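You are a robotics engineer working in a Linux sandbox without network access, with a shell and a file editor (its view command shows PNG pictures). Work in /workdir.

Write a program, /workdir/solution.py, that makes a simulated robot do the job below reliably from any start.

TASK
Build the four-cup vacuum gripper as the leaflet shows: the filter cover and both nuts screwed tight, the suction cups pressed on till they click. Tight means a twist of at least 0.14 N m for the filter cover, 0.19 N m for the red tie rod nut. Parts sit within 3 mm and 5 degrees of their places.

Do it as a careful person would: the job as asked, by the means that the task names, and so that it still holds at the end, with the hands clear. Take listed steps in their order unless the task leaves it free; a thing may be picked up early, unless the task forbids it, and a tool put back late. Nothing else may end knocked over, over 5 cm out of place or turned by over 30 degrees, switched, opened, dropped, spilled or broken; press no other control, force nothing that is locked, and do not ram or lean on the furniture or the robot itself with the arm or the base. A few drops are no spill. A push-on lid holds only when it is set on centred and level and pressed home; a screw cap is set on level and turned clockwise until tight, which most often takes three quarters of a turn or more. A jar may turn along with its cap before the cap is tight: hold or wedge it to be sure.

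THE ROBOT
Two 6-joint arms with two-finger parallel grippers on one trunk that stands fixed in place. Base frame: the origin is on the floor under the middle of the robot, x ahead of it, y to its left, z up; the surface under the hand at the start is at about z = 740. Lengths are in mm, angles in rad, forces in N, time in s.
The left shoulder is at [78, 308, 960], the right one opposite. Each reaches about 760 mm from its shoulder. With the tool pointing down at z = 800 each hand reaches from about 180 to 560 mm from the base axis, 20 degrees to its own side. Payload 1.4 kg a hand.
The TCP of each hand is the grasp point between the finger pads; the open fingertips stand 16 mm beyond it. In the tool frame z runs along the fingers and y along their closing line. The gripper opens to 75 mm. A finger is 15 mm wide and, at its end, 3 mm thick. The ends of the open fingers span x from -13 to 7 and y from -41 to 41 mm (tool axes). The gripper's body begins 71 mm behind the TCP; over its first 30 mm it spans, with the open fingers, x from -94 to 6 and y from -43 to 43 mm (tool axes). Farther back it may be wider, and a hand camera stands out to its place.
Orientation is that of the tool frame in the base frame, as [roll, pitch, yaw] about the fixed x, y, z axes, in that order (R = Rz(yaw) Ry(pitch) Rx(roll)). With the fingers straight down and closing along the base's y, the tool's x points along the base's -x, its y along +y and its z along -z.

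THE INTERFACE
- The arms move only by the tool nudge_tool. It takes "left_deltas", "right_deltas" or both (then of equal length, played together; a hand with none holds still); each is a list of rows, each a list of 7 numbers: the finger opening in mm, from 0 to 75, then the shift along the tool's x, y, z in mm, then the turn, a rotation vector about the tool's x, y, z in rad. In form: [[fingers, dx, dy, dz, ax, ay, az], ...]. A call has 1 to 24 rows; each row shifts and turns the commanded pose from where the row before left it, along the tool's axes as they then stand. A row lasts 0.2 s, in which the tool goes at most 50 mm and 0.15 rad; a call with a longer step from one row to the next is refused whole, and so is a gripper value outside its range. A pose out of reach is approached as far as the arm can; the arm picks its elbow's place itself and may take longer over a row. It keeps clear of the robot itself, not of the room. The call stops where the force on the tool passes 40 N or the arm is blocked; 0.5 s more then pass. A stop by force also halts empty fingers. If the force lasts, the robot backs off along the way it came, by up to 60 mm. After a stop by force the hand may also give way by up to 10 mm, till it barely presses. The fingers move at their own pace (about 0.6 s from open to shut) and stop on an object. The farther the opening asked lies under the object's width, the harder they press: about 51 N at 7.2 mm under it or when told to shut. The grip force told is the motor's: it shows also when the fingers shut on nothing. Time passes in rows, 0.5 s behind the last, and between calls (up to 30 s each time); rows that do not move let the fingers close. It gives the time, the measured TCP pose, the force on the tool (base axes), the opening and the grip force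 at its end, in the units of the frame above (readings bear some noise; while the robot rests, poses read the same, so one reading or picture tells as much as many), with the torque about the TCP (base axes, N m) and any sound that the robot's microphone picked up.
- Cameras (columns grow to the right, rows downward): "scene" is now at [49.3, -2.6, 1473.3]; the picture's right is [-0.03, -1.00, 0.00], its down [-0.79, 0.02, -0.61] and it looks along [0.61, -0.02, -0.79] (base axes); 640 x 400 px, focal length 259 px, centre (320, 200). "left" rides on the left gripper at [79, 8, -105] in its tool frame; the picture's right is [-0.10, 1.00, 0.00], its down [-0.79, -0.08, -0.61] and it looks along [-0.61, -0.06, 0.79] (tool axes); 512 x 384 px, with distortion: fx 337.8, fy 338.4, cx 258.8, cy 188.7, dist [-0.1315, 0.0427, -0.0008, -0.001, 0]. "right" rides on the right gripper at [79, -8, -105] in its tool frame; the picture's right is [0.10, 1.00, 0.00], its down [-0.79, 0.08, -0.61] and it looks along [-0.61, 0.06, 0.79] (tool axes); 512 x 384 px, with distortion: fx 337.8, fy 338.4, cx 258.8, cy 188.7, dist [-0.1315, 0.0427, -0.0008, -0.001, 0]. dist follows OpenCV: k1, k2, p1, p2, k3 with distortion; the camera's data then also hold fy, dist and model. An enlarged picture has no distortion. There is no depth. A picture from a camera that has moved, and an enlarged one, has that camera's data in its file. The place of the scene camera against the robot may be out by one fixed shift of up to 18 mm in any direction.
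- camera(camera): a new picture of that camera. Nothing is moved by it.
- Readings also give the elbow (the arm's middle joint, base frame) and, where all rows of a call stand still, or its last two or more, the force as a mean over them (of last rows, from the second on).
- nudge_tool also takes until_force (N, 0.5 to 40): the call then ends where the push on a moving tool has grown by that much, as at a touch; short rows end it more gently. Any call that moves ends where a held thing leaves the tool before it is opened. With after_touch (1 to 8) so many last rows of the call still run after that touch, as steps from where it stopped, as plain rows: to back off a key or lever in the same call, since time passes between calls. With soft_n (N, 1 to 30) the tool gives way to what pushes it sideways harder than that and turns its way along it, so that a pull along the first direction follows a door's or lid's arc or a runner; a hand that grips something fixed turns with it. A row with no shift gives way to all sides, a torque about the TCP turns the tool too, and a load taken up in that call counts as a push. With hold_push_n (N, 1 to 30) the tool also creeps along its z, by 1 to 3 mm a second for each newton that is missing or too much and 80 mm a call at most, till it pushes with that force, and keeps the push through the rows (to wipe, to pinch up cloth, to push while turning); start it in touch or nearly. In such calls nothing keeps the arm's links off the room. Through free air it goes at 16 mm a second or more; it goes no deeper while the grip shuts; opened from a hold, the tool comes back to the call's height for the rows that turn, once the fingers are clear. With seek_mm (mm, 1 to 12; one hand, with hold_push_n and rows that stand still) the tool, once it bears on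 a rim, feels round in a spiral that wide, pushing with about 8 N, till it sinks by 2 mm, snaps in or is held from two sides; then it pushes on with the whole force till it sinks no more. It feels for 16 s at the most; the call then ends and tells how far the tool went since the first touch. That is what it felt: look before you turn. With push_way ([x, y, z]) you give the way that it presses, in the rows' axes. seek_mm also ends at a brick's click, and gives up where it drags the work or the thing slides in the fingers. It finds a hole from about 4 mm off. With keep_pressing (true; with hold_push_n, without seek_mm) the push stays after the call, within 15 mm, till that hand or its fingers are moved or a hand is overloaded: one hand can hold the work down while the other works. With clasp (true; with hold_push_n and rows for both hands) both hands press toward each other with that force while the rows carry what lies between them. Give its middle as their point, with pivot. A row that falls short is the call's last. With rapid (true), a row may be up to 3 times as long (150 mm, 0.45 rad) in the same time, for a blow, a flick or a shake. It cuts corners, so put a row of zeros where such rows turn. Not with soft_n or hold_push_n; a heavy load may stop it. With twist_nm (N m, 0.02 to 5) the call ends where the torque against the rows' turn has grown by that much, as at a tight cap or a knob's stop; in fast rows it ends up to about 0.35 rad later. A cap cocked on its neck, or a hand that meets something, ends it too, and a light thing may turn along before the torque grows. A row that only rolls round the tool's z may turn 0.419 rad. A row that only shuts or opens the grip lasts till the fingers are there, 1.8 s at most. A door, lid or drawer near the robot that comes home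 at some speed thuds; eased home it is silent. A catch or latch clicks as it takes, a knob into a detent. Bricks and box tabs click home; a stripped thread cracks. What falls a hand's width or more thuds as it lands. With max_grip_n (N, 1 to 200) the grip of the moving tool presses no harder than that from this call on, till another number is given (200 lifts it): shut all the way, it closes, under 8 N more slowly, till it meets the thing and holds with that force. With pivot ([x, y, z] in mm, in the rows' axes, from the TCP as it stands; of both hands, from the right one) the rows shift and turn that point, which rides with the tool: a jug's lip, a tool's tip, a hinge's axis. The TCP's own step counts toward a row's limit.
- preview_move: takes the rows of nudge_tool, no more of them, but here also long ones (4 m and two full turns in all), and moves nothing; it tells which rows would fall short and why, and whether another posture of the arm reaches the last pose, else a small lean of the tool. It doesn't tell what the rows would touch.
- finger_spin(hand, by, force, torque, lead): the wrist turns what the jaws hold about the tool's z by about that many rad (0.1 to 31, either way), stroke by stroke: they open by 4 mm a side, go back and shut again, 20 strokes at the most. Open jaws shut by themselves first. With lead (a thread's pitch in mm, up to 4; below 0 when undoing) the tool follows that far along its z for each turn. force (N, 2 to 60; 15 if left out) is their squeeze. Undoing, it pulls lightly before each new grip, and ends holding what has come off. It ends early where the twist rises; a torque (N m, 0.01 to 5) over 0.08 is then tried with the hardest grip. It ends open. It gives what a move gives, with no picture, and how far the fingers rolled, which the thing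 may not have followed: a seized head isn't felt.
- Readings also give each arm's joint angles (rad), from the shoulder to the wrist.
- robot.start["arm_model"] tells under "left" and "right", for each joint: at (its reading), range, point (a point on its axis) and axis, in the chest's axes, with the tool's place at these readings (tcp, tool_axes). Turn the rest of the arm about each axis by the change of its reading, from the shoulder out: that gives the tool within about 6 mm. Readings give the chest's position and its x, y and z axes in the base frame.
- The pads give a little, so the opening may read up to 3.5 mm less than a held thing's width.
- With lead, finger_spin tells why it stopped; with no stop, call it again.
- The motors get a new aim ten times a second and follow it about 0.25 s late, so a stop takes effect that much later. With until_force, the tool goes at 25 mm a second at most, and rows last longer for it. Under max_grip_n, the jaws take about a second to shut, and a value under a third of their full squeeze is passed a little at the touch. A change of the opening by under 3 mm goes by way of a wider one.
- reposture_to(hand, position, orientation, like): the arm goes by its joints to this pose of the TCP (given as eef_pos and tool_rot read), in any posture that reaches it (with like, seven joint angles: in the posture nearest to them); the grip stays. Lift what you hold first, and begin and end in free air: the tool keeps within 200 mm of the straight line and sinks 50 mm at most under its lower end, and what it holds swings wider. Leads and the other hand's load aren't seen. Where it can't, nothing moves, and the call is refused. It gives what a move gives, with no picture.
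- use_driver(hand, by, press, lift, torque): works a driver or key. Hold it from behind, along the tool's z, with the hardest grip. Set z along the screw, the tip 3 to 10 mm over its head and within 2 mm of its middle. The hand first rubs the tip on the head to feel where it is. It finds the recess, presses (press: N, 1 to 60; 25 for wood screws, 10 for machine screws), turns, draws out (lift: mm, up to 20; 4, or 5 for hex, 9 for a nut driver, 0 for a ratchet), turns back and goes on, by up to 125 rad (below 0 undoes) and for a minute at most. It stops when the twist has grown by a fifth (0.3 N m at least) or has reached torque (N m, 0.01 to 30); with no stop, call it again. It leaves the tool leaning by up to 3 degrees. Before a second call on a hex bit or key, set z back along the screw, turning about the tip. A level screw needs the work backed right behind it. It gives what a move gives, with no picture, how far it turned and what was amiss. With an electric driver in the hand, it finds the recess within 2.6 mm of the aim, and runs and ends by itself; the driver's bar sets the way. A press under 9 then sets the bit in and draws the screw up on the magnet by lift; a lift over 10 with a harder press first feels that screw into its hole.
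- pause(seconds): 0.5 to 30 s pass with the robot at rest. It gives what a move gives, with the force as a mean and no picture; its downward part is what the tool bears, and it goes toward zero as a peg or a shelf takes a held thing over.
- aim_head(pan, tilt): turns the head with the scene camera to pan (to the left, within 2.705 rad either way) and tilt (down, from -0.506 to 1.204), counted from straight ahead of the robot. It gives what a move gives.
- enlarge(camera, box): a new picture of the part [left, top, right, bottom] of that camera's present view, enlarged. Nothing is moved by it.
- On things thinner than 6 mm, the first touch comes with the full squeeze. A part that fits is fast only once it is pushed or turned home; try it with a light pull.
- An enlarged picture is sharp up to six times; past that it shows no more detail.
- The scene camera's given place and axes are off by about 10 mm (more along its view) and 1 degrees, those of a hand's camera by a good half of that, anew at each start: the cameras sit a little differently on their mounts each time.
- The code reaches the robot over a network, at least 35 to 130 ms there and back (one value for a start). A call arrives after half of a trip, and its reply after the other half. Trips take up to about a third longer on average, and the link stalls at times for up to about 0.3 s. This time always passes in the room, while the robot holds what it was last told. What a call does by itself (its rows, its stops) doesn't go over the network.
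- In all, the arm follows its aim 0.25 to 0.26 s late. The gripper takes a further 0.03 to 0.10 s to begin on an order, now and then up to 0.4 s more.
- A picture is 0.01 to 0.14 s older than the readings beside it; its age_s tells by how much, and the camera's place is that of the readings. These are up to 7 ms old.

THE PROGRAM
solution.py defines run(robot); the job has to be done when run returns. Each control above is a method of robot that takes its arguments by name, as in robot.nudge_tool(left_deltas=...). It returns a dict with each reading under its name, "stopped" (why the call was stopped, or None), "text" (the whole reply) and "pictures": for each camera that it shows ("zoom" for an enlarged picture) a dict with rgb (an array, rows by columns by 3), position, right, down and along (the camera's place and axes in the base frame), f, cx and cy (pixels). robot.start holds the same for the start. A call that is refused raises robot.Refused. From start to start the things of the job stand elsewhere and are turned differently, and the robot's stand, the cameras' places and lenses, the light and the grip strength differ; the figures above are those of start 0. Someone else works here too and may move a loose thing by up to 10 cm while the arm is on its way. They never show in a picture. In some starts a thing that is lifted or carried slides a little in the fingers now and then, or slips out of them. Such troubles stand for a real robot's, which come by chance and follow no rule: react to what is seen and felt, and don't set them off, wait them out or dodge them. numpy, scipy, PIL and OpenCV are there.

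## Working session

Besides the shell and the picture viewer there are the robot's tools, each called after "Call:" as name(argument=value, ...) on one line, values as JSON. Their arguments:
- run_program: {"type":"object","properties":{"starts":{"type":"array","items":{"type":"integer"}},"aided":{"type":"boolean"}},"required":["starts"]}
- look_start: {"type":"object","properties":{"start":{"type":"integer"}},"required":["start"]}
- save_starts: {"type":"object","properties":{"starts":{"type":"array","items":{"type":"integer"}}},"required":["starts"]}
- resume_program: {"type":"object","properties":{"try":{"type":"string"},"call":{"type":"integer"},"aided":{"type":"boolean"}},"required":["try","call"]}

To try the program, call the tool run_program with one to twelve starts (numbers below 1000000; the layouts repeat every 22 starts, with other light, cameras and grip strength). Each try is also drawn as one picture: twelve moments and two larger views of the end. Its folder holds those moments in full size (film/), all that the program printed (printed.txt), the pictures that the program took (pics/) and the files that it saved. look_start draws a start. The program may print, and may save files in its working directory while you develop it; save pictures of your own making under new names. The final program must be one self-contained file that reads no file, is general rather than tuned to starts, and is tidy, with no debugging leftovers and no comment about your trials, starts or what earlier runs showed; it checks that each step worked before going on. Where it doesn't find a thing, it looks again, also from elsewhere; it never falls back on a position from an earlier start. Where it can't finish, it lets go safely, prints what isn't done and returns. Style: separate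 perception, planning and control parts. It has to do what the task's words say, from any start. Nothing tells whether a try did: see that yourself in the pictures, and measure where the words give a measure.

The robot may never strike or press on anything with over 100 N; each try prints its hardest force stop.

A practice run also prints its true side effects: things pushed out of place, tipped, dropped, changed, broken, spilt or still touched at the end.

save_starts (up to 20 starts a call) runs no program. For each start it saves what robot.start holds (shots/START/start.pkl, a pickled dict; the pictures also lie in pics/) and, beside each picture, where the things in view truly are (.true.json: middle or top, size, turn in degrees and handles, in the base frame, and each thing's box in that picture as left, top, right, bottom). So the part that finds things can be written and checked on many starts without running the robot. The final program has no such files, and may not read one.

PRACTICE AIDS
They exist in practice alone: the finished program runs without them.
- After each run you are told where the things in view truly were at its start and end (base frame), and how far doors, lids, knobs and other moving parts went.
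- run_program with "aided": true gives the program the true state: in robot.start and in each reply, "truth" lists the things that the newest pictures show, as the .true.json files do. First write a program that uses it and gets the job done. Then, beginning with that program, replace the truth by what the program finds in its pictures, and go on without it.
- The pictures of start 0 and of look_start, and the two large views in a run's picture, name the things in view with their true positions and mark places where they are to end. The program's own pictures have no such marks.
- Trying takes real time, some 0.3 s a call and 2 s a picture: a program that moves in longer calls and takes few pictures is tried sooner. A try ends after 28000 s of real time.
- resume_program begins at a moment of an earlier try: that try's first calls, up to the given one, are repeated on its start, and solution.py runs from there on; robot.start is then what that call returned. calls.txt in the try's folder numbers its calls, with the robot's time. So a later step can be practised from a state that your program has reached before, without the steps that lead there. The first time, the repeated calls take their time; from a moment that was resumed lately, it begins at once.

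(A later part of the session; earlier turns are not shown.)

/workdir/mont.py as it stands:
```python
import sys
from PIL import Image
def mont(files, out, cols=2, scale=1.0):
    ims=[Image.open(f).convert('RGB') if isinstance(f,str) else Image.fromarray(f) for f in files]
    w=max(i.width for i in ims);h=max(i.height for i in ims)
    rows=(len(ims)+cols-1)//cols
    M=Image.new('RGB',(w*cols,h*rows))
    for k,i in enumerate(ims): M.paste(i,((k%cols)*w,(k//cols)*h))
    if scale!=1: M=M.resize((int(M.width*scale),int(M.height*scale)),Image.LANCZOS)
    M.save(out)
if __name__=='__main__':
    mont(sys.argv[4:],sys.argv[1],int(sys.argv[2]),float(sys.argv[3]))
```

```bash
cd /workdir && ls -la . src tmp exp runs && wc -l src/*.py && cat src/a_base.py && cat mk.sh py dev.py
```

```text
.:
total 80
drwxr-xr-x  9 agent agent  4096 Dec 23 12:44 .
drwxr-xr-x 22 root  root   4096 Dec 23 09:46 ..
-rw-r--r--  1 agent agent   604 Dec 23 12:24 dev.py
drwxr-xr-x  2 agent agent  4096 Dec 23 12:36 exp
-rwxr-xr-x  1 agent agent    44 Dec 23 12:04 mk.sh
-rw-r--r--  1 agent agent  8370 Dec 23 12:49 models0.py
-rw-r--r--  1 agent agent   569 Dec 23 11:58 mont.py
drwxr-xr-x  2 agent agent  4096 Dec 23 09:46 pics
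-rwxr-xr-x  1 agent agent   116 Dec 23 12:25 py
drwxr-xr-x 18 agent agent  4096 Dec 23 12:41 runs
-rw-r--r--  1 agent agent  2032 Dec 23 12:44 shapefit.py
drwxr-xr-x 22 agent agent  4096 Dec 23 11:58 shots
-rw-r--r--  1 agent agent 10014 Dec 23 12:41 solution.py
drwxr-xr-x  2 agent agent  4096 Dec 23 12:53 src
drwxr-xr-x  3 agent agent  4096 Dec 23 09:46 start0
drwxr-xr-x  2 agent agent  4096 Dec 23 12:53 tmp

exp:
total 28
drwxr-xr-x 2 agent agent 4096 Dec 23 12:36 .
drwxr-xr-x 9 agent agent 4096 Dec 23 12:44 ..
-rw-r--r-- 1 agent agent 3495 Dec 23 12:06 common.py
-rw-r--r-- 1 agent agent  709 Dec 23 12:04 e1.py
-rw-r--r-- 1 agent agent 1781 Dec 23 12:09 e2.py
-rw-r--r-- 1 agent agent 2130 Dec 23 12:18 e3.py
-rw-r--r-- 1 agent agent  808 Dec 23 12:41 e4.py

runs:
total 72
drwxr-xr-x 18 agent agent 4096 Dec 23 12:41 .
drwxr-xr-x  9 agent agent 4096 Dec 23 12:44 ..
drwxr-xr-x  4 agent agent 4096 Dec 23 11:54 001_start0
drwxr-xr-x  4 agent agent 4096 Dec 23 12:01 003_start0
drwxr-xr-x  4 agent agent 4096 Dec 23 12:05 004_start0
drwxr-xr-x  4 agent agent 4096 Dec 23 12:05 004_start1
drwxr-xr-x  4 agent agent 4096 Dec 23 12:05 004_start2
drwxr-xr-x  4 agent agent 4096 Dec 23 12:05 004_start3
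drwxr-xr-x  4 agent agent 4096 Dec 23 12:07 005_start0
drwxr-xr-x  4 agent agent 4096 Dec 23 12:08 005_start16
drwxr-xr-x  4 agent agent 4096 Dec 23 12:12 006_start0
drwxr-xr-x  4 agent agent 4096 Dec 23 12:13 006_start16
drwxr-xr-x  4 agent agent 4096 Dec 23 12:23 007_start3
drwxr-xr-x  4 agent agent 4096 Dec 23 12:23 007_start5
drwxr-xr-x  4 agent agent 4096 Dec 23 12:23 007_start7
drwxr-xr-x  3 agent agent 4096 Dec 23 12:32 008_start3
drwxr-xr-x  4 agent agent 4096 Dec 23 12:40 009_start5
drwxr-xr-x  4 agent agent 4096 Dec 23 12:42 010_start5

src:
total 68
drwxr-xr-x 2 agent agent  4096 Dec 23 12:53 .
drwxr-xr-x 9 agent agent  4096 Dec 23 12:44 ..
-rw-r--r-- 1 agent agent  5621 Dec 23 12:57 a_base.py
-rw-r--r-- 1 agent agent  8584 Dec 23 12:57 b_solids.py
-rw-r--r-- 1 agent agent  7084 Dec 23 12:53 c_parts.py
-rw-r--r-- 1 agent agent 10425 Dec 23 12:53 d_view.py
-rw-r--r-- 1 agent agent 18756 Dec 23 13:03 e_find.py

tmp:
total 13200
drwxr-xr-x 2 agent agent    4096 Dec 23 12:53 .
drwxr-xr-x 9 agent agent    4096 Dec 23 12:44 ..
-rw-r--r-- 1 agent agent 1781862 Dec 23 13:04 a.png
-rw-r--r-- 1 agent agent    1921 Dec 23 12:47 a.py
-rw-r--r-- 1 agent agent    2408 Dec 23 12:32 arm1.py
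-rw-r--r-- 1 agent agent 1879384 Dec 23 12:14 b.png
-rw-r--r-- 1 agent agent   15079 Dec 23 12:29 cal_007_start3.pkl
-rw-r--r-- 1 agent agent   15080 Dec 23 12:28 cal_007_start5.pkl
-rw-r--r-- 1 agent agent   15071 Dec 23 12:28 cal_007_start7.pkl
-rw-r--r-- 1 agent agent    2887 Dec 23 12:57 det.py
-rw-r--r-- 1 agent agent    1645 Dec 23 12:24 fing.py
-rw-r--r-- 1 agent agent    1654 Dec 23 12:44 fing2.py
-rw-r--r-- 1 agent agent    1297 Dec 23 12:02 kin0.py
-rw-r--r-- 1 agent agent     869 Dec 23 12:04 kin1.py
-rw-r--r-- 1 agent agent     736 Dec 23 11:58 ls.py
-rw-r--r-- 1 agent agent     501 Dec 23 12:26 m1.py
-rw-r--r-- 1 agent agent     614 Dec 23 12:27 m2.py
-rw-r--r-- 1 agent agent     977 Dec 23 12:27 m3.py
-rw-r--r-- 1 agent agent    7287 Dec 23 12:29 o3.txt
-rw-r--r-- 1 agent agent    7077 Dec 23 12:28 o5.txt
-rw-r--r-- 1 agent agent    7179 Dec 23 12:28 o7.txt
-rw-r--r-- 1 agent agent    1142 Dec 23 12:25 reg.py
-rw-r--r-- 1 agent agent 2634815 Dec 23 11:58 s0.png
-rw-r--r-- 1 agent agent 2641647 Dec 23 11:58 s1.png
-rw-r--r-- 1 agent agent    1348 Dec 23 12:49 spr.py
-rw-r--r-- 1 agent agent 1862324 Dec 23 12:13 z0.png
-rw-r--r-- 1 agent agent 2569963 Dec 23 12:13 z16.png
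  174 src/a_base.py
  176 src/b_solids.py
  151 src/c_parts.py
  201 src/d_view.py
  364 src/e_find.py
 1066 total
"""Builds the four-cup vacuum gripper of the leaflet with two arms and three cameras."""
import functools
import itertools
import math

import cv2
import numpy as np
from scipy.optimize import least_squares
from scipy.spatial import ConvexHull
from scipy.spatial.transform import Rotation

# ======================================================================================
# Geometry helpers
# ======================================================================================

UP = np.array([0.0, 0.0, 1.0])
RAD = math.pi / 180


def vec(*values):
    return np.array(values, float)


def unit(v):
    return np.asarray(v, float) / max(np.linalg.norm(v), 1e-12)


def norm(v):
    return float(np.linalg.norm(v))


def wrap(angle):
    return (angle + math.pi) % (2 * math.pi) - math.pi


def rot(rotvec):
    return cv2.Rodrigues(np.asarray(rotvec, float).reshape(3, 1))[0]


def rotvec(matrix):
    return Rotation.from_matrix(matrix).as_rotvec()


def rot_z(angle):
    c, s = math.cos(angle), math.sin(angle)
    return np.array([[c, -s, 0], [s, c, 0], [0, 0, 1.0]])


def rot_y(angle):
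    c, s = math.cos(angle), math.sin(angle)
    return np.array([[c, 0, s], [0, 1.0, 0], [-s, 0, c]])


def rot_x(angle):
    c, s = math.cos(angle), math.sin(angle)
    return np.array([[1.0, 0, 0], [0, c, -s], [0, s, c]])


def angle_between(a, b):
    return math.atan2(norm(np.cross(a, b)), float(np.dot(a, b)))


def turn_onto(a, b):
    """The smallest rotation that takes direction a to direction b."""
    axis = np.cross(a, b)
    if norm(axis) < 1e-9:
        axis = np.cross(a, vec(1, 0.01, 0.02))
    return rot(unit(axis) * angle_between(a, b))


def heading(angle):
    return vec(math.cos(angle), math.sin(angle), 0)


def azimuth(v):
    return math.atan2(v[1], v[0])


class Pose:
    """A rigid transform: rotation matrix R and position p."""

    def __init__(self, R=None, p=None):
        self.R = np.eye(3) if R is None else np.array(R, float)
        self.p = np.zeros(3) if p is None else np.array(p, float)

    def __mul__(self, other):
        return Pose(self.R @ other.R, self.R @ other.p + self.p)

    def __call__(self, points):
        return np.asarray(points, float) @ self.R.T + self.p

    @property
    def axis(self):
        return self.R[:, 2]

    @property
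    def yaw(self):
        return azimuth(self.R[:, 0])

    def inv(self):
        return Pose(self.R.T, -self.R.T @ self.p)

    def shifted(self, shift):
        return Pose(self.R, self.p + shift)

    def nudged(self, twist):
        """Shifted by twist[:3] and turned about its own origin by twist[3:], in the outer axes."""
        return Pose(rot(twist[3:]) @ self.R, self.p + twist[:3])

    def turned_about(self, R, point):
        return Pose(R @ self.R, R @ (self.p - point) + point)

    def twist_to(self, other):
        return np.r_[other.p - self.p, rotvec(other.R @ self.R.T)]


def tool_axes(direction, lean):
    """Tool orientation with a level closing line: the fingers point down, leaning by `lean`
    toward the azimuth `direction`, and the camera sits on the side opposite to `direction`."""
    return rot_z(direction) @ rot_y(-lean) @ np.diag([-1.0, 1.0, -1.0])


# ======================================================================================
# Arm kinematics
# ======================================================================================

SIDE = {'left': 1.0, 'right': -1.0}
SHOULDER_X, SHOULDER_Y, SHOULDER_Z, SHOULDER_OUT = 60.0, 300.0, 960.0, 20.0
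UPPER_ARM, FOREARM, WRIST_DROP = 264.0, (245.0, 60.0), 74.0
TOOL_OFFSET, TOOL_LENGTH = 44.0, 166.3
JOINT_LOW = vec(-1.3, -1.2, 0.45, -1.535, 0.2, -2.059)
JOINT_HIGH = vec(1.7, 2.0, 2.9, 1.535, 2.94, 2.059)


def shoulder(hand):
    return vec(SHOULDER_X, SIDE[hand] * SHOULDER_Y, SHOULDER_Z)


def arm_frames(hand, q):
    """The frames behind the six joints, and the tool pose last."""
    s = SIDE[hand]
    steps = [Pose(rot_z(-s * q[0]), shoulder(hand)),
             Pose(rot_y(q[1]), (SHOULDER_OUT, 0, 0)),
             Pose(rot_y(q[2] - math.pi / 2), (0, 0, UPPER_ARM)),
             Pose(rot_y(q[3] - math.pi / 2), (FOREARM[0], 0, FOREARM[1])),
             Pose(rot_x(s * (q[4] - math.pi / 2)), (0, 0, -WRIST_DROP)),
             Pose(rot_z(s * q[5])),
             Pose(np.diag([-1.0, 1.0, -1.0]), (-TOOL_OFFSET, 0, -TOOL_LENGTH))]
    return list(itertools.accumulate(steps, lambda a, b: a * b))


def tool_pose(hand, q):
    return arm_frames(hand, q)[-1]


def joints_for(hand, pose):
    """Elbow-up joint angles for a tool pose, whatever their limits, or None where the arm is too short."""
    s = SIDE[hand]
    wrist = pose((-TOOL_OFFSET, 0, -TOOL_LENGTH)) - shoulder(hand)
    swing = azimuth(wrist)
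    R = rot_z(-swing) @ pose.R @ np.diag([-1.0, 1.0, -1.0])
    pitch = math.atan2(R[0, 2], R[2, 2])
    side_tilt = -math.asin(np.clip(R[1, 2], -1, 1))
    roll = math.atan2(R[1, 0], R[1, 1])
    x = math.hypot(wrist[0], wrist[1]) - SHOULDER_OUT + WRIST_DROP * math.sin(pitch)
    z = wrist[2] + WRIST_DROP * math.cos(pitch)
    span, forearm = math.hypot(x, z), math.hypot(*FOREARM)
    if not 100 < span < UPPER_ARM + forearm:
        return None
    upper = math.atan2(x, z) - math.acos((UPPER_ARM ** 2 + span ** 2 - forearm ** 2) / (2 * UPPER_ARM * span))
    lower = math.atan2(FOREARM[1], FOREARM[0]) - math.atan2(z - UPPER_ARM * math.cos(upper),
                                                            x - UPPER_ARM * math.sin(upper))
    return vec(-s * swing, upper, lower - upper + math.pi / 2, wrap(pitch - lower + math.pi / 2),
               s * side_tilt + math.pi / 2, s * roll)
#!/bin/bash
cat "$@" > /workdir/solution.py
#!/bin/bash
cd /workdir; PYTHONPATH=/workdir:$PYTHONPATH OMP_NUM_THREADS=1 OPENBLAS_NUM_THREADS=1 exec python3 "$@"
import sys,pickle,glob,os,time
import numpy as np
np.set_printoptions(precision=2,suppress=True,linewidth=200)
for _f in sorted(glob.glob('/workdir/src/*.py')):
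    exec(compile(open(_f).read(),_f,'exec'),globals())
from mont import mont
def load(run): return pickle.load(open(f'/workdir/runs/{run}/log.pkl','rb'))
def readpose(r,h): return Pose(Rotation.from_euler('xyz', r[h+'_tool_rot']).as_matrix(), r[h+'_eef_pos'])
def readq(r,h): return np.delete(np.array(r[h+'_joint angles']),2)
def campose(p): return Pose(Rotation.from_matrix(np.c_[p['right'],p['down'],p['along']]).as_matrix(),p['position'])
```

```bash
cd /workdir && cat src/b_solids.py src/c_parts.py
```

```text
# ======================================================================================
# Solid models: what the parts look like from a given eye point
# ======================================================================================

NOTHING, GREEN, BEIGE, METAL, MIRROR, WIRE, WHITE, HOLE, BLACK, BRASS, RED, TEAL, BLUE = range(13)


class Shape:
    """A rigid solid made of upright cones and convex blocks, with the edges a camera can see."""

    def __init__(self):
        self.cones, self.blocks, self.rings, self.lines = [], [], [], []
        self._tables = None

    def lathe(self, profile, material, at=(0.0, 0.0), smooth=()):
        """A solid of revolution. The profile runs outward, up and inward again as (r, z) or
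        (r, z, material of the stretch that ends there); corners listed in smooth show no ring."""
        for k, (a, b) in enumerate(zip(profile, profile[1:])):
            self.cones.append((*at, a[0], a[1], b[0], b[1], b[2] if len(b) > 2 else material))
        for k, corner in enumerate(profile):
            if corner[0] > 0 and k not in smooth:
                self.rings.append((*at, corner[0], corner[1]))
        return self

    def block(self, corners, material):
        hull = ConvexHull(np.array(corners, float))
        self.blocks.append((np.unique(hull.equations.round(6), axis=0), material, hull.points[hull.vertices]))
        return self

    def prism(self, outline, z0, z1, material, sharp=True):
        self.block([(x, y, z) for x, y in outline for z in (z0, z1)], material)
        for a, b in zip(outline, outline[1:] + outline[:1]):
            self.lines += [((*a, z), (*b, z)) for z in (z0, z1)]
            if sharp:
                self.lines.append(((*a, z0), (*a, z1)))
        return self

    def box(self, length, width, z0, z1, material):
        x, y = length / 2, width / 2
        return self.prism([(-x, -y), (x, -y), (x, y), (-x, y)], z0, z1, material)

    def bore(self, x, radius, z, material=HOLE):
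        """A hole in a flat top, seen as a dark disc."""
        return self.lathe([(radius, z + 0.02), (0, z + 0.02)], material, (x, 0.0))

    def join(self, other, shift):
        x, y, z = shift
        self.cones += [tuple(np.add(cone, (x, y, 0, z, 0, z, 0))) for cone in other.cones]
        self.rings += [tuple(np.add(ring, (x, y, 0, z))) for ring in other.rings]
        self.lines += [np.add(line, shift) for line in other.lines]
        for _, material, corners in other.blocks:
            self.block(corners + shift, material)
        return self

    @property
    def tables(self):
        if self._tables is None:
            cones = np.array(self.cones, float).reshape(-1, 7)
            points = [b[2] for b in self.blocks] + [np.array(l, float) for l in self.lines]
            for sx, sy in ((1, 0), (-1, 0), (0, 1), (0, -1)):
                for r, z in ((2, 3), (4, 5)):
                    points.append(np.c_[cones[:, 0] + sx * cones[:, r], cones[:, 1] + sy * cones[:, r], cones[:, z]])
            points = np.concatenate(points)
            middle = (points.min(0) + points.max(0)) / 2
            self._tables = cones, middle, np.linalg.norm(points - middle, axis=1).max() * 1.05 + 1, points
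        return self._tables

    @property
    def middle(self):
        return self.tables[1]

    @property
    def radius(self):
        return self.tables[2]

    @property
    def extremes(self):
        return self.tables[3]

    def box_corners(self):
        return np.array(list(itertools.product(*zip(self.extremes.min(0), self.extremes.max(0)))))

    def pieces(self):
        """The corners of convex pieces that together enclose the solid."""
        ring = np.array([heading(k * math.pi / 8) for k in range(16)])
        return [corners for _, _, corners in self.blocks] + [
            np.r_[r0 * ring + (x, y, z0), r1 * ring + (x, y, z1)] for x, y, r0, z0, r1, z1, _ in self.cones if z1 > z0]

    def cast(self, eye, rays):
        """Distance along each unit ray to the solid (inf where it misses) and the material hit."""
        cones, middle, radius, _ = self.tables
        depth, material = np.full(len(rays), np.inf), np.zeros(len(rays), int)
        ahead = rays @ (middle - eye)
        near = np.flatnonzero((norm(middle - eye) ** 2 - ahead ** 2 < radius ** 2) & (ahead > -radius))
        if not len(near):
            return depth, material
        d = rays[near]
        hits, kinds = [], []
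        with np.errstate(all='ignore'):
            if len(cones):
                cx, cy, r0, z0, r1, z1, kind = cones.T
                ox, oy, dx, dy, dz = eye[0] - cx, eye[1] - cy, d[:, :1], d[:, 1:2], d[:, 2:]
                flat = np.abs(z1 - z0) < 1e-6
                slope = (r1 - r0) / np.where(flat, 1, z1 - z0)
                r_eye = r0 + slope * (eye[2] - z0)
                a = dx * dx + dy * dy - (slope * dz) ** 2
                b = ox * dx + oy * dy - r_eye * slope * dz
                root = np.sqrt(b * b - a * (ox * ox + oy * oy - r_eye ** 2))
                best = np.full(a.shape, np.inf)
                for t in ((-b - root) / a, (-b + root) / a):
                    z = eye[2] + t * dz
                    best = np.where((t > 0) & ((z - z0) * (z - z1) <= 0) & (t < best), t, best)
                t = (z0 - eye[2]) / dz
                r = np.hypot(ox + t * dx, oy + t * dy)
                hits.append(np.where(flat, np.where((t > 0) & ((r - r0) * (r - r1) <= 0), t, np.inf), best))
                kinds += list(kind.astype(int))
            for planes, kind, _ in self.blocks:
                rate = d @ planes[:, :3].T
                t = -(planes[:, :3] @ eye + planes[:, 3]) / np.where(rate == 0, 1e-12, rate)
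                enter, leave = np.where(rate < 0, t, -np.inf).max(1), np.where(rate >= 0, t, np.inf).min(1)
                hits.append(np.where((enter < leave) & (enter > 0), enter, np.inf)[:, None])
                kinds.append(kind)
        hits = np.concatenate(hits, axis=1)
        first = hits.argmin(1)
        depth[near] = hits[np.arange(len(near)), first]
        material[near] = np.where(np.isfinite(depth[near]), np.array(kinds)[first], NOTHING)
        return depth, material

    def edges(self, eye, spacing):
        """Points about `spacing` apart on all creases and outlines, and their tangents."""
        lines = list(self.lines)
        for cx, cy, r0, z0, r1, z1, _ in self.cones:
            if z1 - z0 < 1.5:
                continue
            away = math.hypot(eye[0] - cx, eye[1] - cy)
            cosine = (r0 + (r1 - r0) / (z1 - z0) * (eye[2] - z0)) / max(away, 1e-6)
            if abs(cosine) < 1:
                for turn in (math.acos(cosine), -math.acos(cosine)):
                    c, s, _ = heading(math.atan2(eye[1] - cy, eye[0] - cx) + turn)
                    lines.append(((cx + r0 * c, cy + r0 * s, z0), (cx + r1 * c, cy + r1 * s, z1)))
        points, tangents = [], []
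        if lines:
            ends = np.array(lines, float)
            span = ends[:, 1] - ends[:, 0]
            length = np.linalg.norm(span, axis=1)
            which, share = spread(length / spacing, 1)
            points.append(ends[which, 0] + share[:, None] * span[which])
            tangents.append((span / length[:, None])[which])
        if self.rings:
            rings = np.array(self.rings, float)
            which, share = spread(2 * math.pi * rings[:, 2] / spacing, 10)
            (cx, cy, r, z), c, s = rings[which].T, np.cos(2 * math.pi * share), np.sin(2 * math.pi * share)
            points.append(np.c_[cx + r * c, cy + r * s, z])
            tangents.append(np.c_[-s, c, 0 * c])
        return np.concatenate(points), np.concatenate(tangents)


def spread(amounts, least):
    """For each curve so many evenly spread samples: the curve's index and the share along it."""
    counts = np.maximum(np.round(amounts).astype(int), least)
    which = np.repeat(np.arange(len(counts)), counts)
    return which, (np.arange(len(which)) - np.repeat(np.cumsum(counts) - counts, counts) + 0.5) / counts[which]


def cast_all(bodies, eye, rays):
    """The first hit of each ray among (shape, pose) pairs: distance, material, index of the body."""
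    depth, material, owner = np.full(len(rays), np.inf), np.zeros(len(rays), int), np.full(len(rays), -1)
    for k, (shape, pose) in enumerate(bodies):
        d, m = shape.cast(pose.R.T @ (eye - pose.p), rays @ pose.R)
        nearer = d < depth
        depth[nearer], material[nearer], owner[nearer] = d[nearer], m[nearer], k
    return depth, material, owner


# ======================================================================================
# The kit: its parts, its two boards, the places of the leaflet, and the robot's hand
# ======================================================================================

TABLE_Z = 740.0
ROD_X, ROD_TOP, STATIONS = 80.0, 112.0, (-40.0, 40.0, -120.0, 120.0)
BOARD_SIZE, BOARD_TOP = vec(280, 240), 8.0


class Kind:
    """A sort of thing. A round part has its foot at the origin and its axis along z; `waist` is the
    (z, height above the ground, tilt) of the point that it rests about when it lies on its side."""

    def __init__(self, name, shape, material, waist=None, reversible=False):
        self.name, self.shape, self.material, self.waist, self.reversible = name, shape, material, waist, reversible
        self.height = float(shape.extremes[:, 2].max())
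        self.girth = float(shape.extremes[:, 1].max())

    @property
    def round(self):
        return self.waist is not None

    def upright(self, spot, yaw=0.0):
        return Pose(rot_z(yaw), spot)

    def inverted(self, spot):
        return Pose(rot_y(math.pi), spot + self.height * UP)

    def lying(self, spot, yaw):
        z, height, tilt = self.waist
        R = rot_z(yaw) @ rot_y(tilt * RAD)
        return Pose(R, spot + height * UP - z * R[:, 2])


def flange_shape():
    corners = [(sx * 90 + 10 * math.cos(a), sy * 14 + 10 * math.sin(a))
               for k, (sx, sy) in enumerate(((1, 1), (-1, 1), (-1, -1), (1, -1)))
               for a in np.linspace(k, k + 1, 4) * math.pi / 2]
    shape = Shape().prism(corners, 0, 12, METAL, sharp=False).lathe([(52, 0), (52, 11.5), (0, 11.5)], METAL)
    shape.box(70, 38, 12, 28, BLUE)
    shape.lathe([(12, 28), (12, 35), (9.3, 35), (9.3, 28.1), (0, 28.1, HOLE)], BRASS, smooth=(3,))
    for x in (-ROD_X, ROD_X):
        shape.lathe([(4, 12), (4, ROD_TOP - 1.2), (2.8, ROD_TOP), (0, ROD_TOP)], MIRROR, (x, 0), smooth=(1,))
    for at in itertools.product((-25, 25), (-35, 35)):
        shape.lathe([(3.5, 11.5), (2.1, 13.5), (0, 13.5)], HOLE, at, smooth=(1,))
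    return shape


def carrier_shape():
    shape = Shape().box(270, 32, 0, 12, BLACK)
    for x in (-ROD_X, ROD_X):
        shape.lathe([(11, 12), (11, 36), (4.5, 36), (0, 36)], BLACK, (x, 0))
    for x in STATIONS:
        shape.lathe([(6.5, 12), (6.5, 18), (4.8, 18), (4.8, 12.1), (0, 12.1, HOLE)], BRASS, (x, 0), smooth=(3,))
    return shape


def keeper_shape():
    shape = Shape().box(270, 28, 0, 8, METAL)
    for x in (-ROD_X, ROD_X) + STATIONS:
        shape.bore(x, 6.5 if x in STATIONS else 4.5, 8)
    return shape


def board_shape(material, pegs, sockets=()):
    shape = Shape().box(*BOARD_SIZE, 0, BOARD_TOP, material)
    for x, y, radius, top in pegs:
        shape.lathe([(radius, BOARD_TOP), (radius, top), (0, top)], METAL, (x, y))
    for at in sockets:
        shape.lathe([(9.5, BOARD_TOP), (9.5, 26), (4.5, 26), (0, 26, HOLE)], METAL, at)
    return shape


PEG_ROWS = (-87, -29, 29, 87)
BOARDS = [Kind('green board', board_shape(GREEN, [(100, -80, 3.3, 22), (40, -80, 3.3, 22), (-20, -80, 3.3, 18)]), GREEN),
          Kind('beige board', board_shape(BEIGE, [(35, y, 6, 13) for y in PEG_ROWS] + [(-30, y, 3, 14) for y in PEG_ROWS]
                                          + [(-92, y, 3.3, 18) for y in (-40, 40)], [(100, y) for y in PEG_ROWS]), BEIGE)]
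FLANGE = Kind('flange', flange_shape(), BLUE)
CARRIER = Kind('carrier bar', carrier_shape(), BLACK)
KEEPER = Kind('keeper bar', keeper_shape(), METAL)
FILTER = Kind('filter element', Shape().lathe(
    [(0, 0, HOLE), (3.7, 0, HOLE), (7.5, 0), (7.5, 2), (8.1, 2), (8.1, 24), (7.5, 24), (7.5, 26), (3.7, 26), (0, 26, HOLE)],
    WHITE, smooth=(3, 4, 5, 6)), WHITE, (13, 8.2, 90), reversible=True)
COVER = Kind('filter cover', Shape().lathe(
    [(0, 0), (12.4, 0, HOLE), (15, 0), (15, 2), (15.6, 2), (15.6, 19), (15, 19), (15, 20.5), (12.7, 23.5), (0, 23.5)],
    BRASS, smooth=(3, 4, 6, 7)), BRASS, (11, 15.6, 90))
SPACER = Kind('spacer', Shape().lathe(
    [(0, 0), (4.5, 0, HOLE), (10.8, 0), (10.8, 44, MIRROR), (5.7, 44), (4.5, 42.8), (0, 42.8, HOLE)],
    METAL), METAL, (22, 10.8, 90), reversible=True)
SPRING = Kind('spring', Shape().lathe(
    [(7.1, 0.6), (8.7, 0.6), (8.7, 19.2), (7.1, 19.2), (7.1, 0.6)], WIRE, smooth=(0, 4)), WIRE, (10, 8.7, 90), reversible=True)
PLUNGER = Kind('plunger', Shape().lathe(
    [(0, 0), (2.8, 0, MIRROR), (4, 1.2, MIRROR), (4, 32, MIRROR), (10, 32), (10, 37), (6, 37), (6, 51.3), (4.8, 52.5),
     (3.5, 52.5), (3.5, 59.3), (2.3, 60.5), (0, 60.5)], BRASS), BRASS, (34.5, 10.2, 85))
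NUT = Kind('nut', Shape().lathe(
    [(0, 0), (4.3, 0, HOLE), (9.5, 0), (9.5, 3), (8, 3), (8, 18), (12.6, 18), (12.6, 31), (0, 31)], RED), RED, (19, 12.6, 85))
CUP = Kind('suction cup', Shape().lathe(
    [(0, 0), (3.7, 0, HOLE), (8, 0), (8, 9), (13, 13.5), (8.5, 17.5), (16, 23), (16, 24), (0, 21)],
    TEAL, smooth=(5,)), TEAL, (13.5, 12.3, 71))


class Slot:
    """The place of one part, in the frame of the flange."""

    def __init__(self, kind, x, z):
        self.kind, self.at = kind, vec(x, 0, z)


STEPS = [[Slot(FILTER, 0, 22)],
         [Slot(COVER, 0, 28)],
         [Slot(SPACER, x, 12) for x in (-ROD_X, ROD_X)],
         [Slot(CARRIER, 0, 56)],
         [Slot(SPRING, x, 68) for x in STATIONS],
         [Slot(PLUNGER, x, 56) for x in STATIONS],
         [Slot(KEEPER, 0, 93)],
         [Slot(NUT, x, 100) for x in (-ROD_X, ROD_X)],
         [Slot(CUP, x, 107.5) for x in STATIONS]]

# Sections through a finger, in the tool frame: z, near x, far x, thickness, and how far the inner
# face falls back at the near and at the far edge.
FINGER = [(16, 6, -6.7, 2.8, 0, 0), (-11, 6.1, -28.9, 7.6, 0, 0.7), (-44.5, 6.3, -60.6, 21.7, 2, 3.2),
          (-52, 7, -96, 27, 2.5, 4), (-72, 7, -96, 27, 2.5, 4)]


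def nominal_mount(hand):
    s = SIDE[hand]
    axes = np.array([[-0.097 * s, 0.995, 0], [-0.787, -0.077 * s, -0.612], [-0.609, -0.06 * s, 0.791]])
    return Pose(Rotation.from_matrix(axes.T).as_matrix(), (79, 8 * s, -105))


def finger_shape(opening, sections=3, margin=0.0):
    """Both fingers in the tool frame, with those of their edges that stand out in the hand's picture."""
    shape = Shape()
    for side in (-1, 1):
        corners = [[(x, side * (opening / 2 + y), z + margin)
                    for x, y in ((near + margin, inner - margin), (near + margin, thick + margin),
                                 (far - margin, thick + margin), (far - margin, back - margin))]
                   for z, near, far, thick, inner, back in FINGER[:sections]]
        for a, b in zip(corners, corners[1:]):
            shape.block(a + b, BLACK)
            shape.lines += [(a[1], b[1]), (a[3], b[3])]
        shape.lines += [(corners[0][0], corners[0][1]), (corners[0][0], corners[0][3])]
    return shape


def hand_shape(opening, margin):
    """All of the hand that hides things from its camera."""
    rack = list(itertools.product((-96, 9 + margin), (-70, 70), (-56 + margin, -90)))
    return finger_shape(opening, len(FINGER), margin).block(rack, BLACK)
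```

```bash
cd /workdir && cat src/d_view.py
```

```text
# ======================================================================================
# Perception: pictures, and fitting solid models to their edges
# ======================================================================================

OUTLINE_STEP = 4.0


class View:
    """An undistorted picture, the pose of its camera and whatever else hides things in it."""

    def __init__(self, picture, pose, balance=(1, 1, 1), screens=()):
        self.picture, self.balance = picture, balance
        self.rgb = np.asarray(picture['rgb'], np.float32) * np.asarray(balance, np.float32)
        self.glare = picture.get('glare', np.max(picture['rgb'], axis=-1) > 252)
        self.f = float(picture['f'])
        self.centre = vec(picture['cx'] - 0.5, picture['cy'] - 0.5)
        self.size = vec(self.rgb.shape[1], self.rgb.shape[0])
        self.pose = pose
        self.screens = list(screens)
        self.smooth = cv2.GaussianBlur(self.rgb, (0, 0), 0.7)

    def reduced(self, factor):
        """The same view with so many times fewer pixels each way."""
        width, height = (self.size // factor).astype(int)

        def shrink(image):
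            image = np.asarray(image, np.float32)[:height * factor, :width * factor]
            return cv2.resize(image, (width, height), interpolation=cv2.INTER_AREA)

        picture = {key: self.picture[key] / factor for key in ('f', 'cx', 'cy')}
        picture.update(rgb=shrink(self.picture['rgb']), glare=shrink(self.glare) > 0.6)
        return View(picture, self.pose, self.balance, self.screens)

    def project(self, points):
        local = (np.asarray(points, float) - self.pose.p) @ self.pose.R
        return local[..., :2] / np.maximum(local[..., 2:], 1.0) * self.f + self.centre

    def rays(self, pixels):
        flat = (np.asarray(pixels, float) - self.centre) / self.f
        rays = np.concatenate([flat, np.ones(flat.shape[:-1] + (1,))], axis=-1) @ self.pose.R.T
        return rays / np.linalg.norm(rays, axis=-1, keepdims=True)

    def on_level(self, pixels, z):
        rays = self.rays(pixels)
        return self.pose.p + rays * ((z - self.pose.p[2]) / np.minimum(rays[..., 2:], -0.02))

    def scale(self, point):
        """Pixels per mm at a point."""
        return self.f / max(float((point - self.pose.p) @ self.pose.axis), 30.0)

    def holds(self, pixels, margin=0.0):
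        return np.all((pixels >= margin) & (pixels <= self.size - 1 - margin), axis=-1)

    def sample(self, image, pixels):
        pixels = pixels.astype(np.float32)
        return cv2.remap(image, pixels[..., 0], pixels[..., 1], cv2.INTER_LINEAR, borderMode=cv2.BORDER_REPLICATE)

    def occluders(self):
        """The screens are fixed to the camera; here they are in the base frame."""
        return [(shape, self.pose * pose) for shape, pose in self.screens]


def stitch(pictures):
    """One picture from overlapping enlargements of a camera at rest, with their brightness evened out."""
    first = pictures[0]
    corners = np.round([(first['cx'] - p['cx'], first['cy'] - p['cy']) for p in pictures]).astype(int)
    low = corners.min(0)
    height, width = first['rgb'].shape[:2]
    size = corners.max(0) - low + (width, height)
    canvas, glare = np.zeros((size[1], size[0], 3), np.float32), np.zeros(size[::-1], bool)
    for picture, (u, v) in zip(pictures, corners - low):
        tile, place = picture['rgb'].astype(np.float32), np.s_[v:v + height, u:u + width]
        shared = (canvas[place][..., 1] > 30) & (tile[..., 1] > 30) & (tile.max(-1) < 250) & ~glare[place]
        glare[place] = tile.max(-1) > 252
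        if shared.sum() > 500:
            tile *= np.median(canvas[place][shared][:, 1] / tile[shared][:, 1])
        canvas[place] = tile
    return dict(rgb=canvas, glare=glare, f=first['f'], cx=first['cx'] - low[0], cy=first['cy'] - low[1])


def table_balance(view, ground):
    """The gains that make the table grey, from points most of which lie bare on it."""
    pixels = view.project(ground)
    u, v = pixels[view.holds(pixels, 2)].astype(int).T
    rgb = view.smooth[v, u] / view.balance
    usable = ~view.glare[v, u] & (rgb[:, 1] > 0.6 * np.percentile(rgb[:, 1], 75))
    ratios = np.log((rgb[usable] + 1) / (rgb[usable, 1:2] + 1))
    crowd = (np.linalg.norm(ratios[:, None] - ratios[None, ::5], axis=-1) < 0.025).sum(1)
    return np.exp(-np.median(ratios[np.linalg.norm(ratios - ratios[crowd.argmax()], axis=1) < 0.04], axis=0))


class Outline:
    """Samples of the edges of some bodies that are visible in a view."""

    def __init__(self, view, bodies, others=(), step=OUTLINE_STEP, margin=3):
        eye = view.pose.p
        points, tangents, owner, index = [], [], [], []
        for k, (shape, pose) in enumerate(bodies):
            spacing = 2.0 ** (round(2 * math.log2(step / view.scale(pose(shape.middle)))) / 2)
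            p, t = shape.edges(pose.R.T @ (eye - pose.p), spacing)
            points.append(pose(p))
            tangents.append(t @ pose.R.T)
            owner.append(np.full(len(p), k))
            index.append(np.arange(len(p)))
        points, tangents, owner, index = (np.concatenate(a) for a in (points, tangents, owner, index))
        pixels = view.project(points)
        along = view.project(points + 0.1 * tangents) - pixels
        length = np.linalg.norm(along, axis=1)
        depth = (points - eye) @ view.pose.axis
        keep = np.flatnonzero(view.holds(pixels, margin) & (depth > 30) & (length * depth > 0.025 * view.f))
        points, pixels, owner, index = points[keep], pixels[keep], owner[keep], index[keep]
        normals = along[keep][:, ::-1] * (1, -1) / length[keep, None]
        distance = np.linalg.norm(points - eye, axis=1)
        reach = np.clip(0.25 * view.f / distance, 0.6, 1.5)[:, None]
        everything = list(bodies) + list(others)
        sides = [cast_all(everything, eye, view.rays(pixels + s * reach * normals)) for s in (-1, 1)]
        slack = 0.8 + 2.5 * reach[:, 0] * distance / view.f
        seen = np.maximum(sides[0][0], sides[1][0]) > distance - slack
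        for s in (-1, 1):
            hidden = cast_all(view.occluders(), eye, view.rays(pixels + s * 2.5 * normals))[0]
            seen &= hidden > distance
        self.points, self.pixels, self.normals = points[seen], pixels[seen], normals[seen]
        self.owner, self.index = owner[seen], index[seen]
        self.sides = np.c_[sides[0][1], sides[1][1]][seen]

    def __len__(self):
        return len(self.points)


def edge_contrast(before, after):
    """How much two colours differ, with changes of hue counted more than changes of brightness."""
    change = (after - before) / ((after + before).mean(-1, keepdims=True) / 2 + 20)
    grey = change.mean(-1, keepdims=True)
    hue = after / (after.mean(-1, keepdims=True) + 20) - before / (before.mean(-1, keepdims=True) + 20)
    hue -= hue.mean(-1, keepdims=True)
    return np.sqrt(grey[..., 0] ** 2 + 1.5 * (hue ** 2).sum(-1))


def find_edges(view, outline, reach):
    """For each sample the offset along its normal to the likeliest edge, and that edge's weight."""
    steps = np.arange(-math.ceil(reach) - 3, math.ceil(reach) + 3.1, 0.5)
    pixels = outline.pixels[:, None] + steps[None, :, None] * outline.normals[:, None]
    sideways = 1.3 * outline.normals[:, None, ::-1] * (1, -1)
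    colours = sum(view.sample(view.smooth, pixels + s * sideways) for s in (-1, 0, 1)) / 3
    slope = np.linalg.norm(colours[:, 4:] - colours[:, :-4], axis=2)[:, 1:-1]
    contrast = edge_contrast(colours[:, :-6], colours[:, 6:])
    steps = steps[3:-3]
    strength = contrast / (contrast + 0.12)
    peak = (slope[:, 1:-1] >= slope[:, :-2]) & (slope[:, 1:-1] > slope[:, 2:])
    score = peak * (strength * np.exp(-0.5 * (steps / (0.7 * reach)) ** 2))[:, 1:-1]
    best = score.argmax(1) + 1
    row = np.arange(len(best))
    a, b, c = slope[row, best - 1], slope[row, best], slope[row, best + 1]
    offset = steps[best] + 0.5 * np.clip(0.5 * (a - c) / np.minimum(a - 2 * b + c, -1e-6), -0.5, 0.5)
    weight = np.clip((strength[row, best] - 0.2) / 0.4, 0, 1) * (score.max(1) > 0)
    return offset, weight


def edge_jacobian(view, outline, pivot):
    """How the samples move along their normals as the bodies shift, and turn about the pivot."""
    local = (outline.points - view.pose.p) @ view.pose.R
    n = outline.normals
    gradient = np.c_[n, -(n * local[:, :2]).sum(1) / local[:, 2]] * (view.f / local[:, 2:]) @ view.pose.R.T
    return np.c_[gradient, np.cross(outline.points - pivot, gradient)]


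class Fit:
    """The result of a fit: the motion that was found, how sure it is and how well the edges agree."""

    def __init__(self, motion, information, support, count):
        self.motion, self.information, self.support, self.count = motion, information, support, count


def fit_edges(views, bodies, others=(), reaches=(6, 4, 3, 2, 2), prior=None, pivot=None):
    """Moves the bodies as one till their edges lie on those of the views. prior is the information
    matrix of the motion (shift, and turn about the pivot) around no motion at all."""
    pivot = bodies[0][1](bodies[0][0].middle) if pivot is None else pivot
    prior = np.diag([1 / 30 ** 2] * 3 + [1 / 0.3 ** 2] * 3) if prior is None else prior
    start = now = Pose(None, pivot)
    information, support, count = np.zeros((6, 6)), 0.0, 0
    for reach in reaches:
        motion = now * start.inv()
        moved = [(shape, motion * pose) for shape, pose in bodies]
        parts = []
        for view in views:
            outline = Outline(view, moved, others)
            if len(outline):
                parts.append((edge_jacobian(view, outline, now.p), *find_edges(view, outline, reach)))
        if not parts:
            return Fit(motion, information, 0.0, 0)
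        J, offset, weight = (np.concatenate(a) for a in zip(*parts))
        so_far, step, count = start.twist_to(now), np.zeros(6), len(J)
        for width in (0.6 * reach, 0.4 * reach, 0.3 * reach):
            w = weight / (1 + ((offset - J @ step) / width) ** 2) ** 2 / (0.5 * reach) ** 2
            information = (J * w[:, None]).T @ J * min(1.0, 150 / count)
            step = np.linalg.solve(information + prior, J.T @ (w * offset) * min(1.0, 150 / count) - prior @ so_far)
        now = now.nudged(step)
        support = float(np.mean(weight * np.exp(-0.5 * (offset - J @ step) ** 2)))
    return Fit(now * start.inv(), information, support, count)
```

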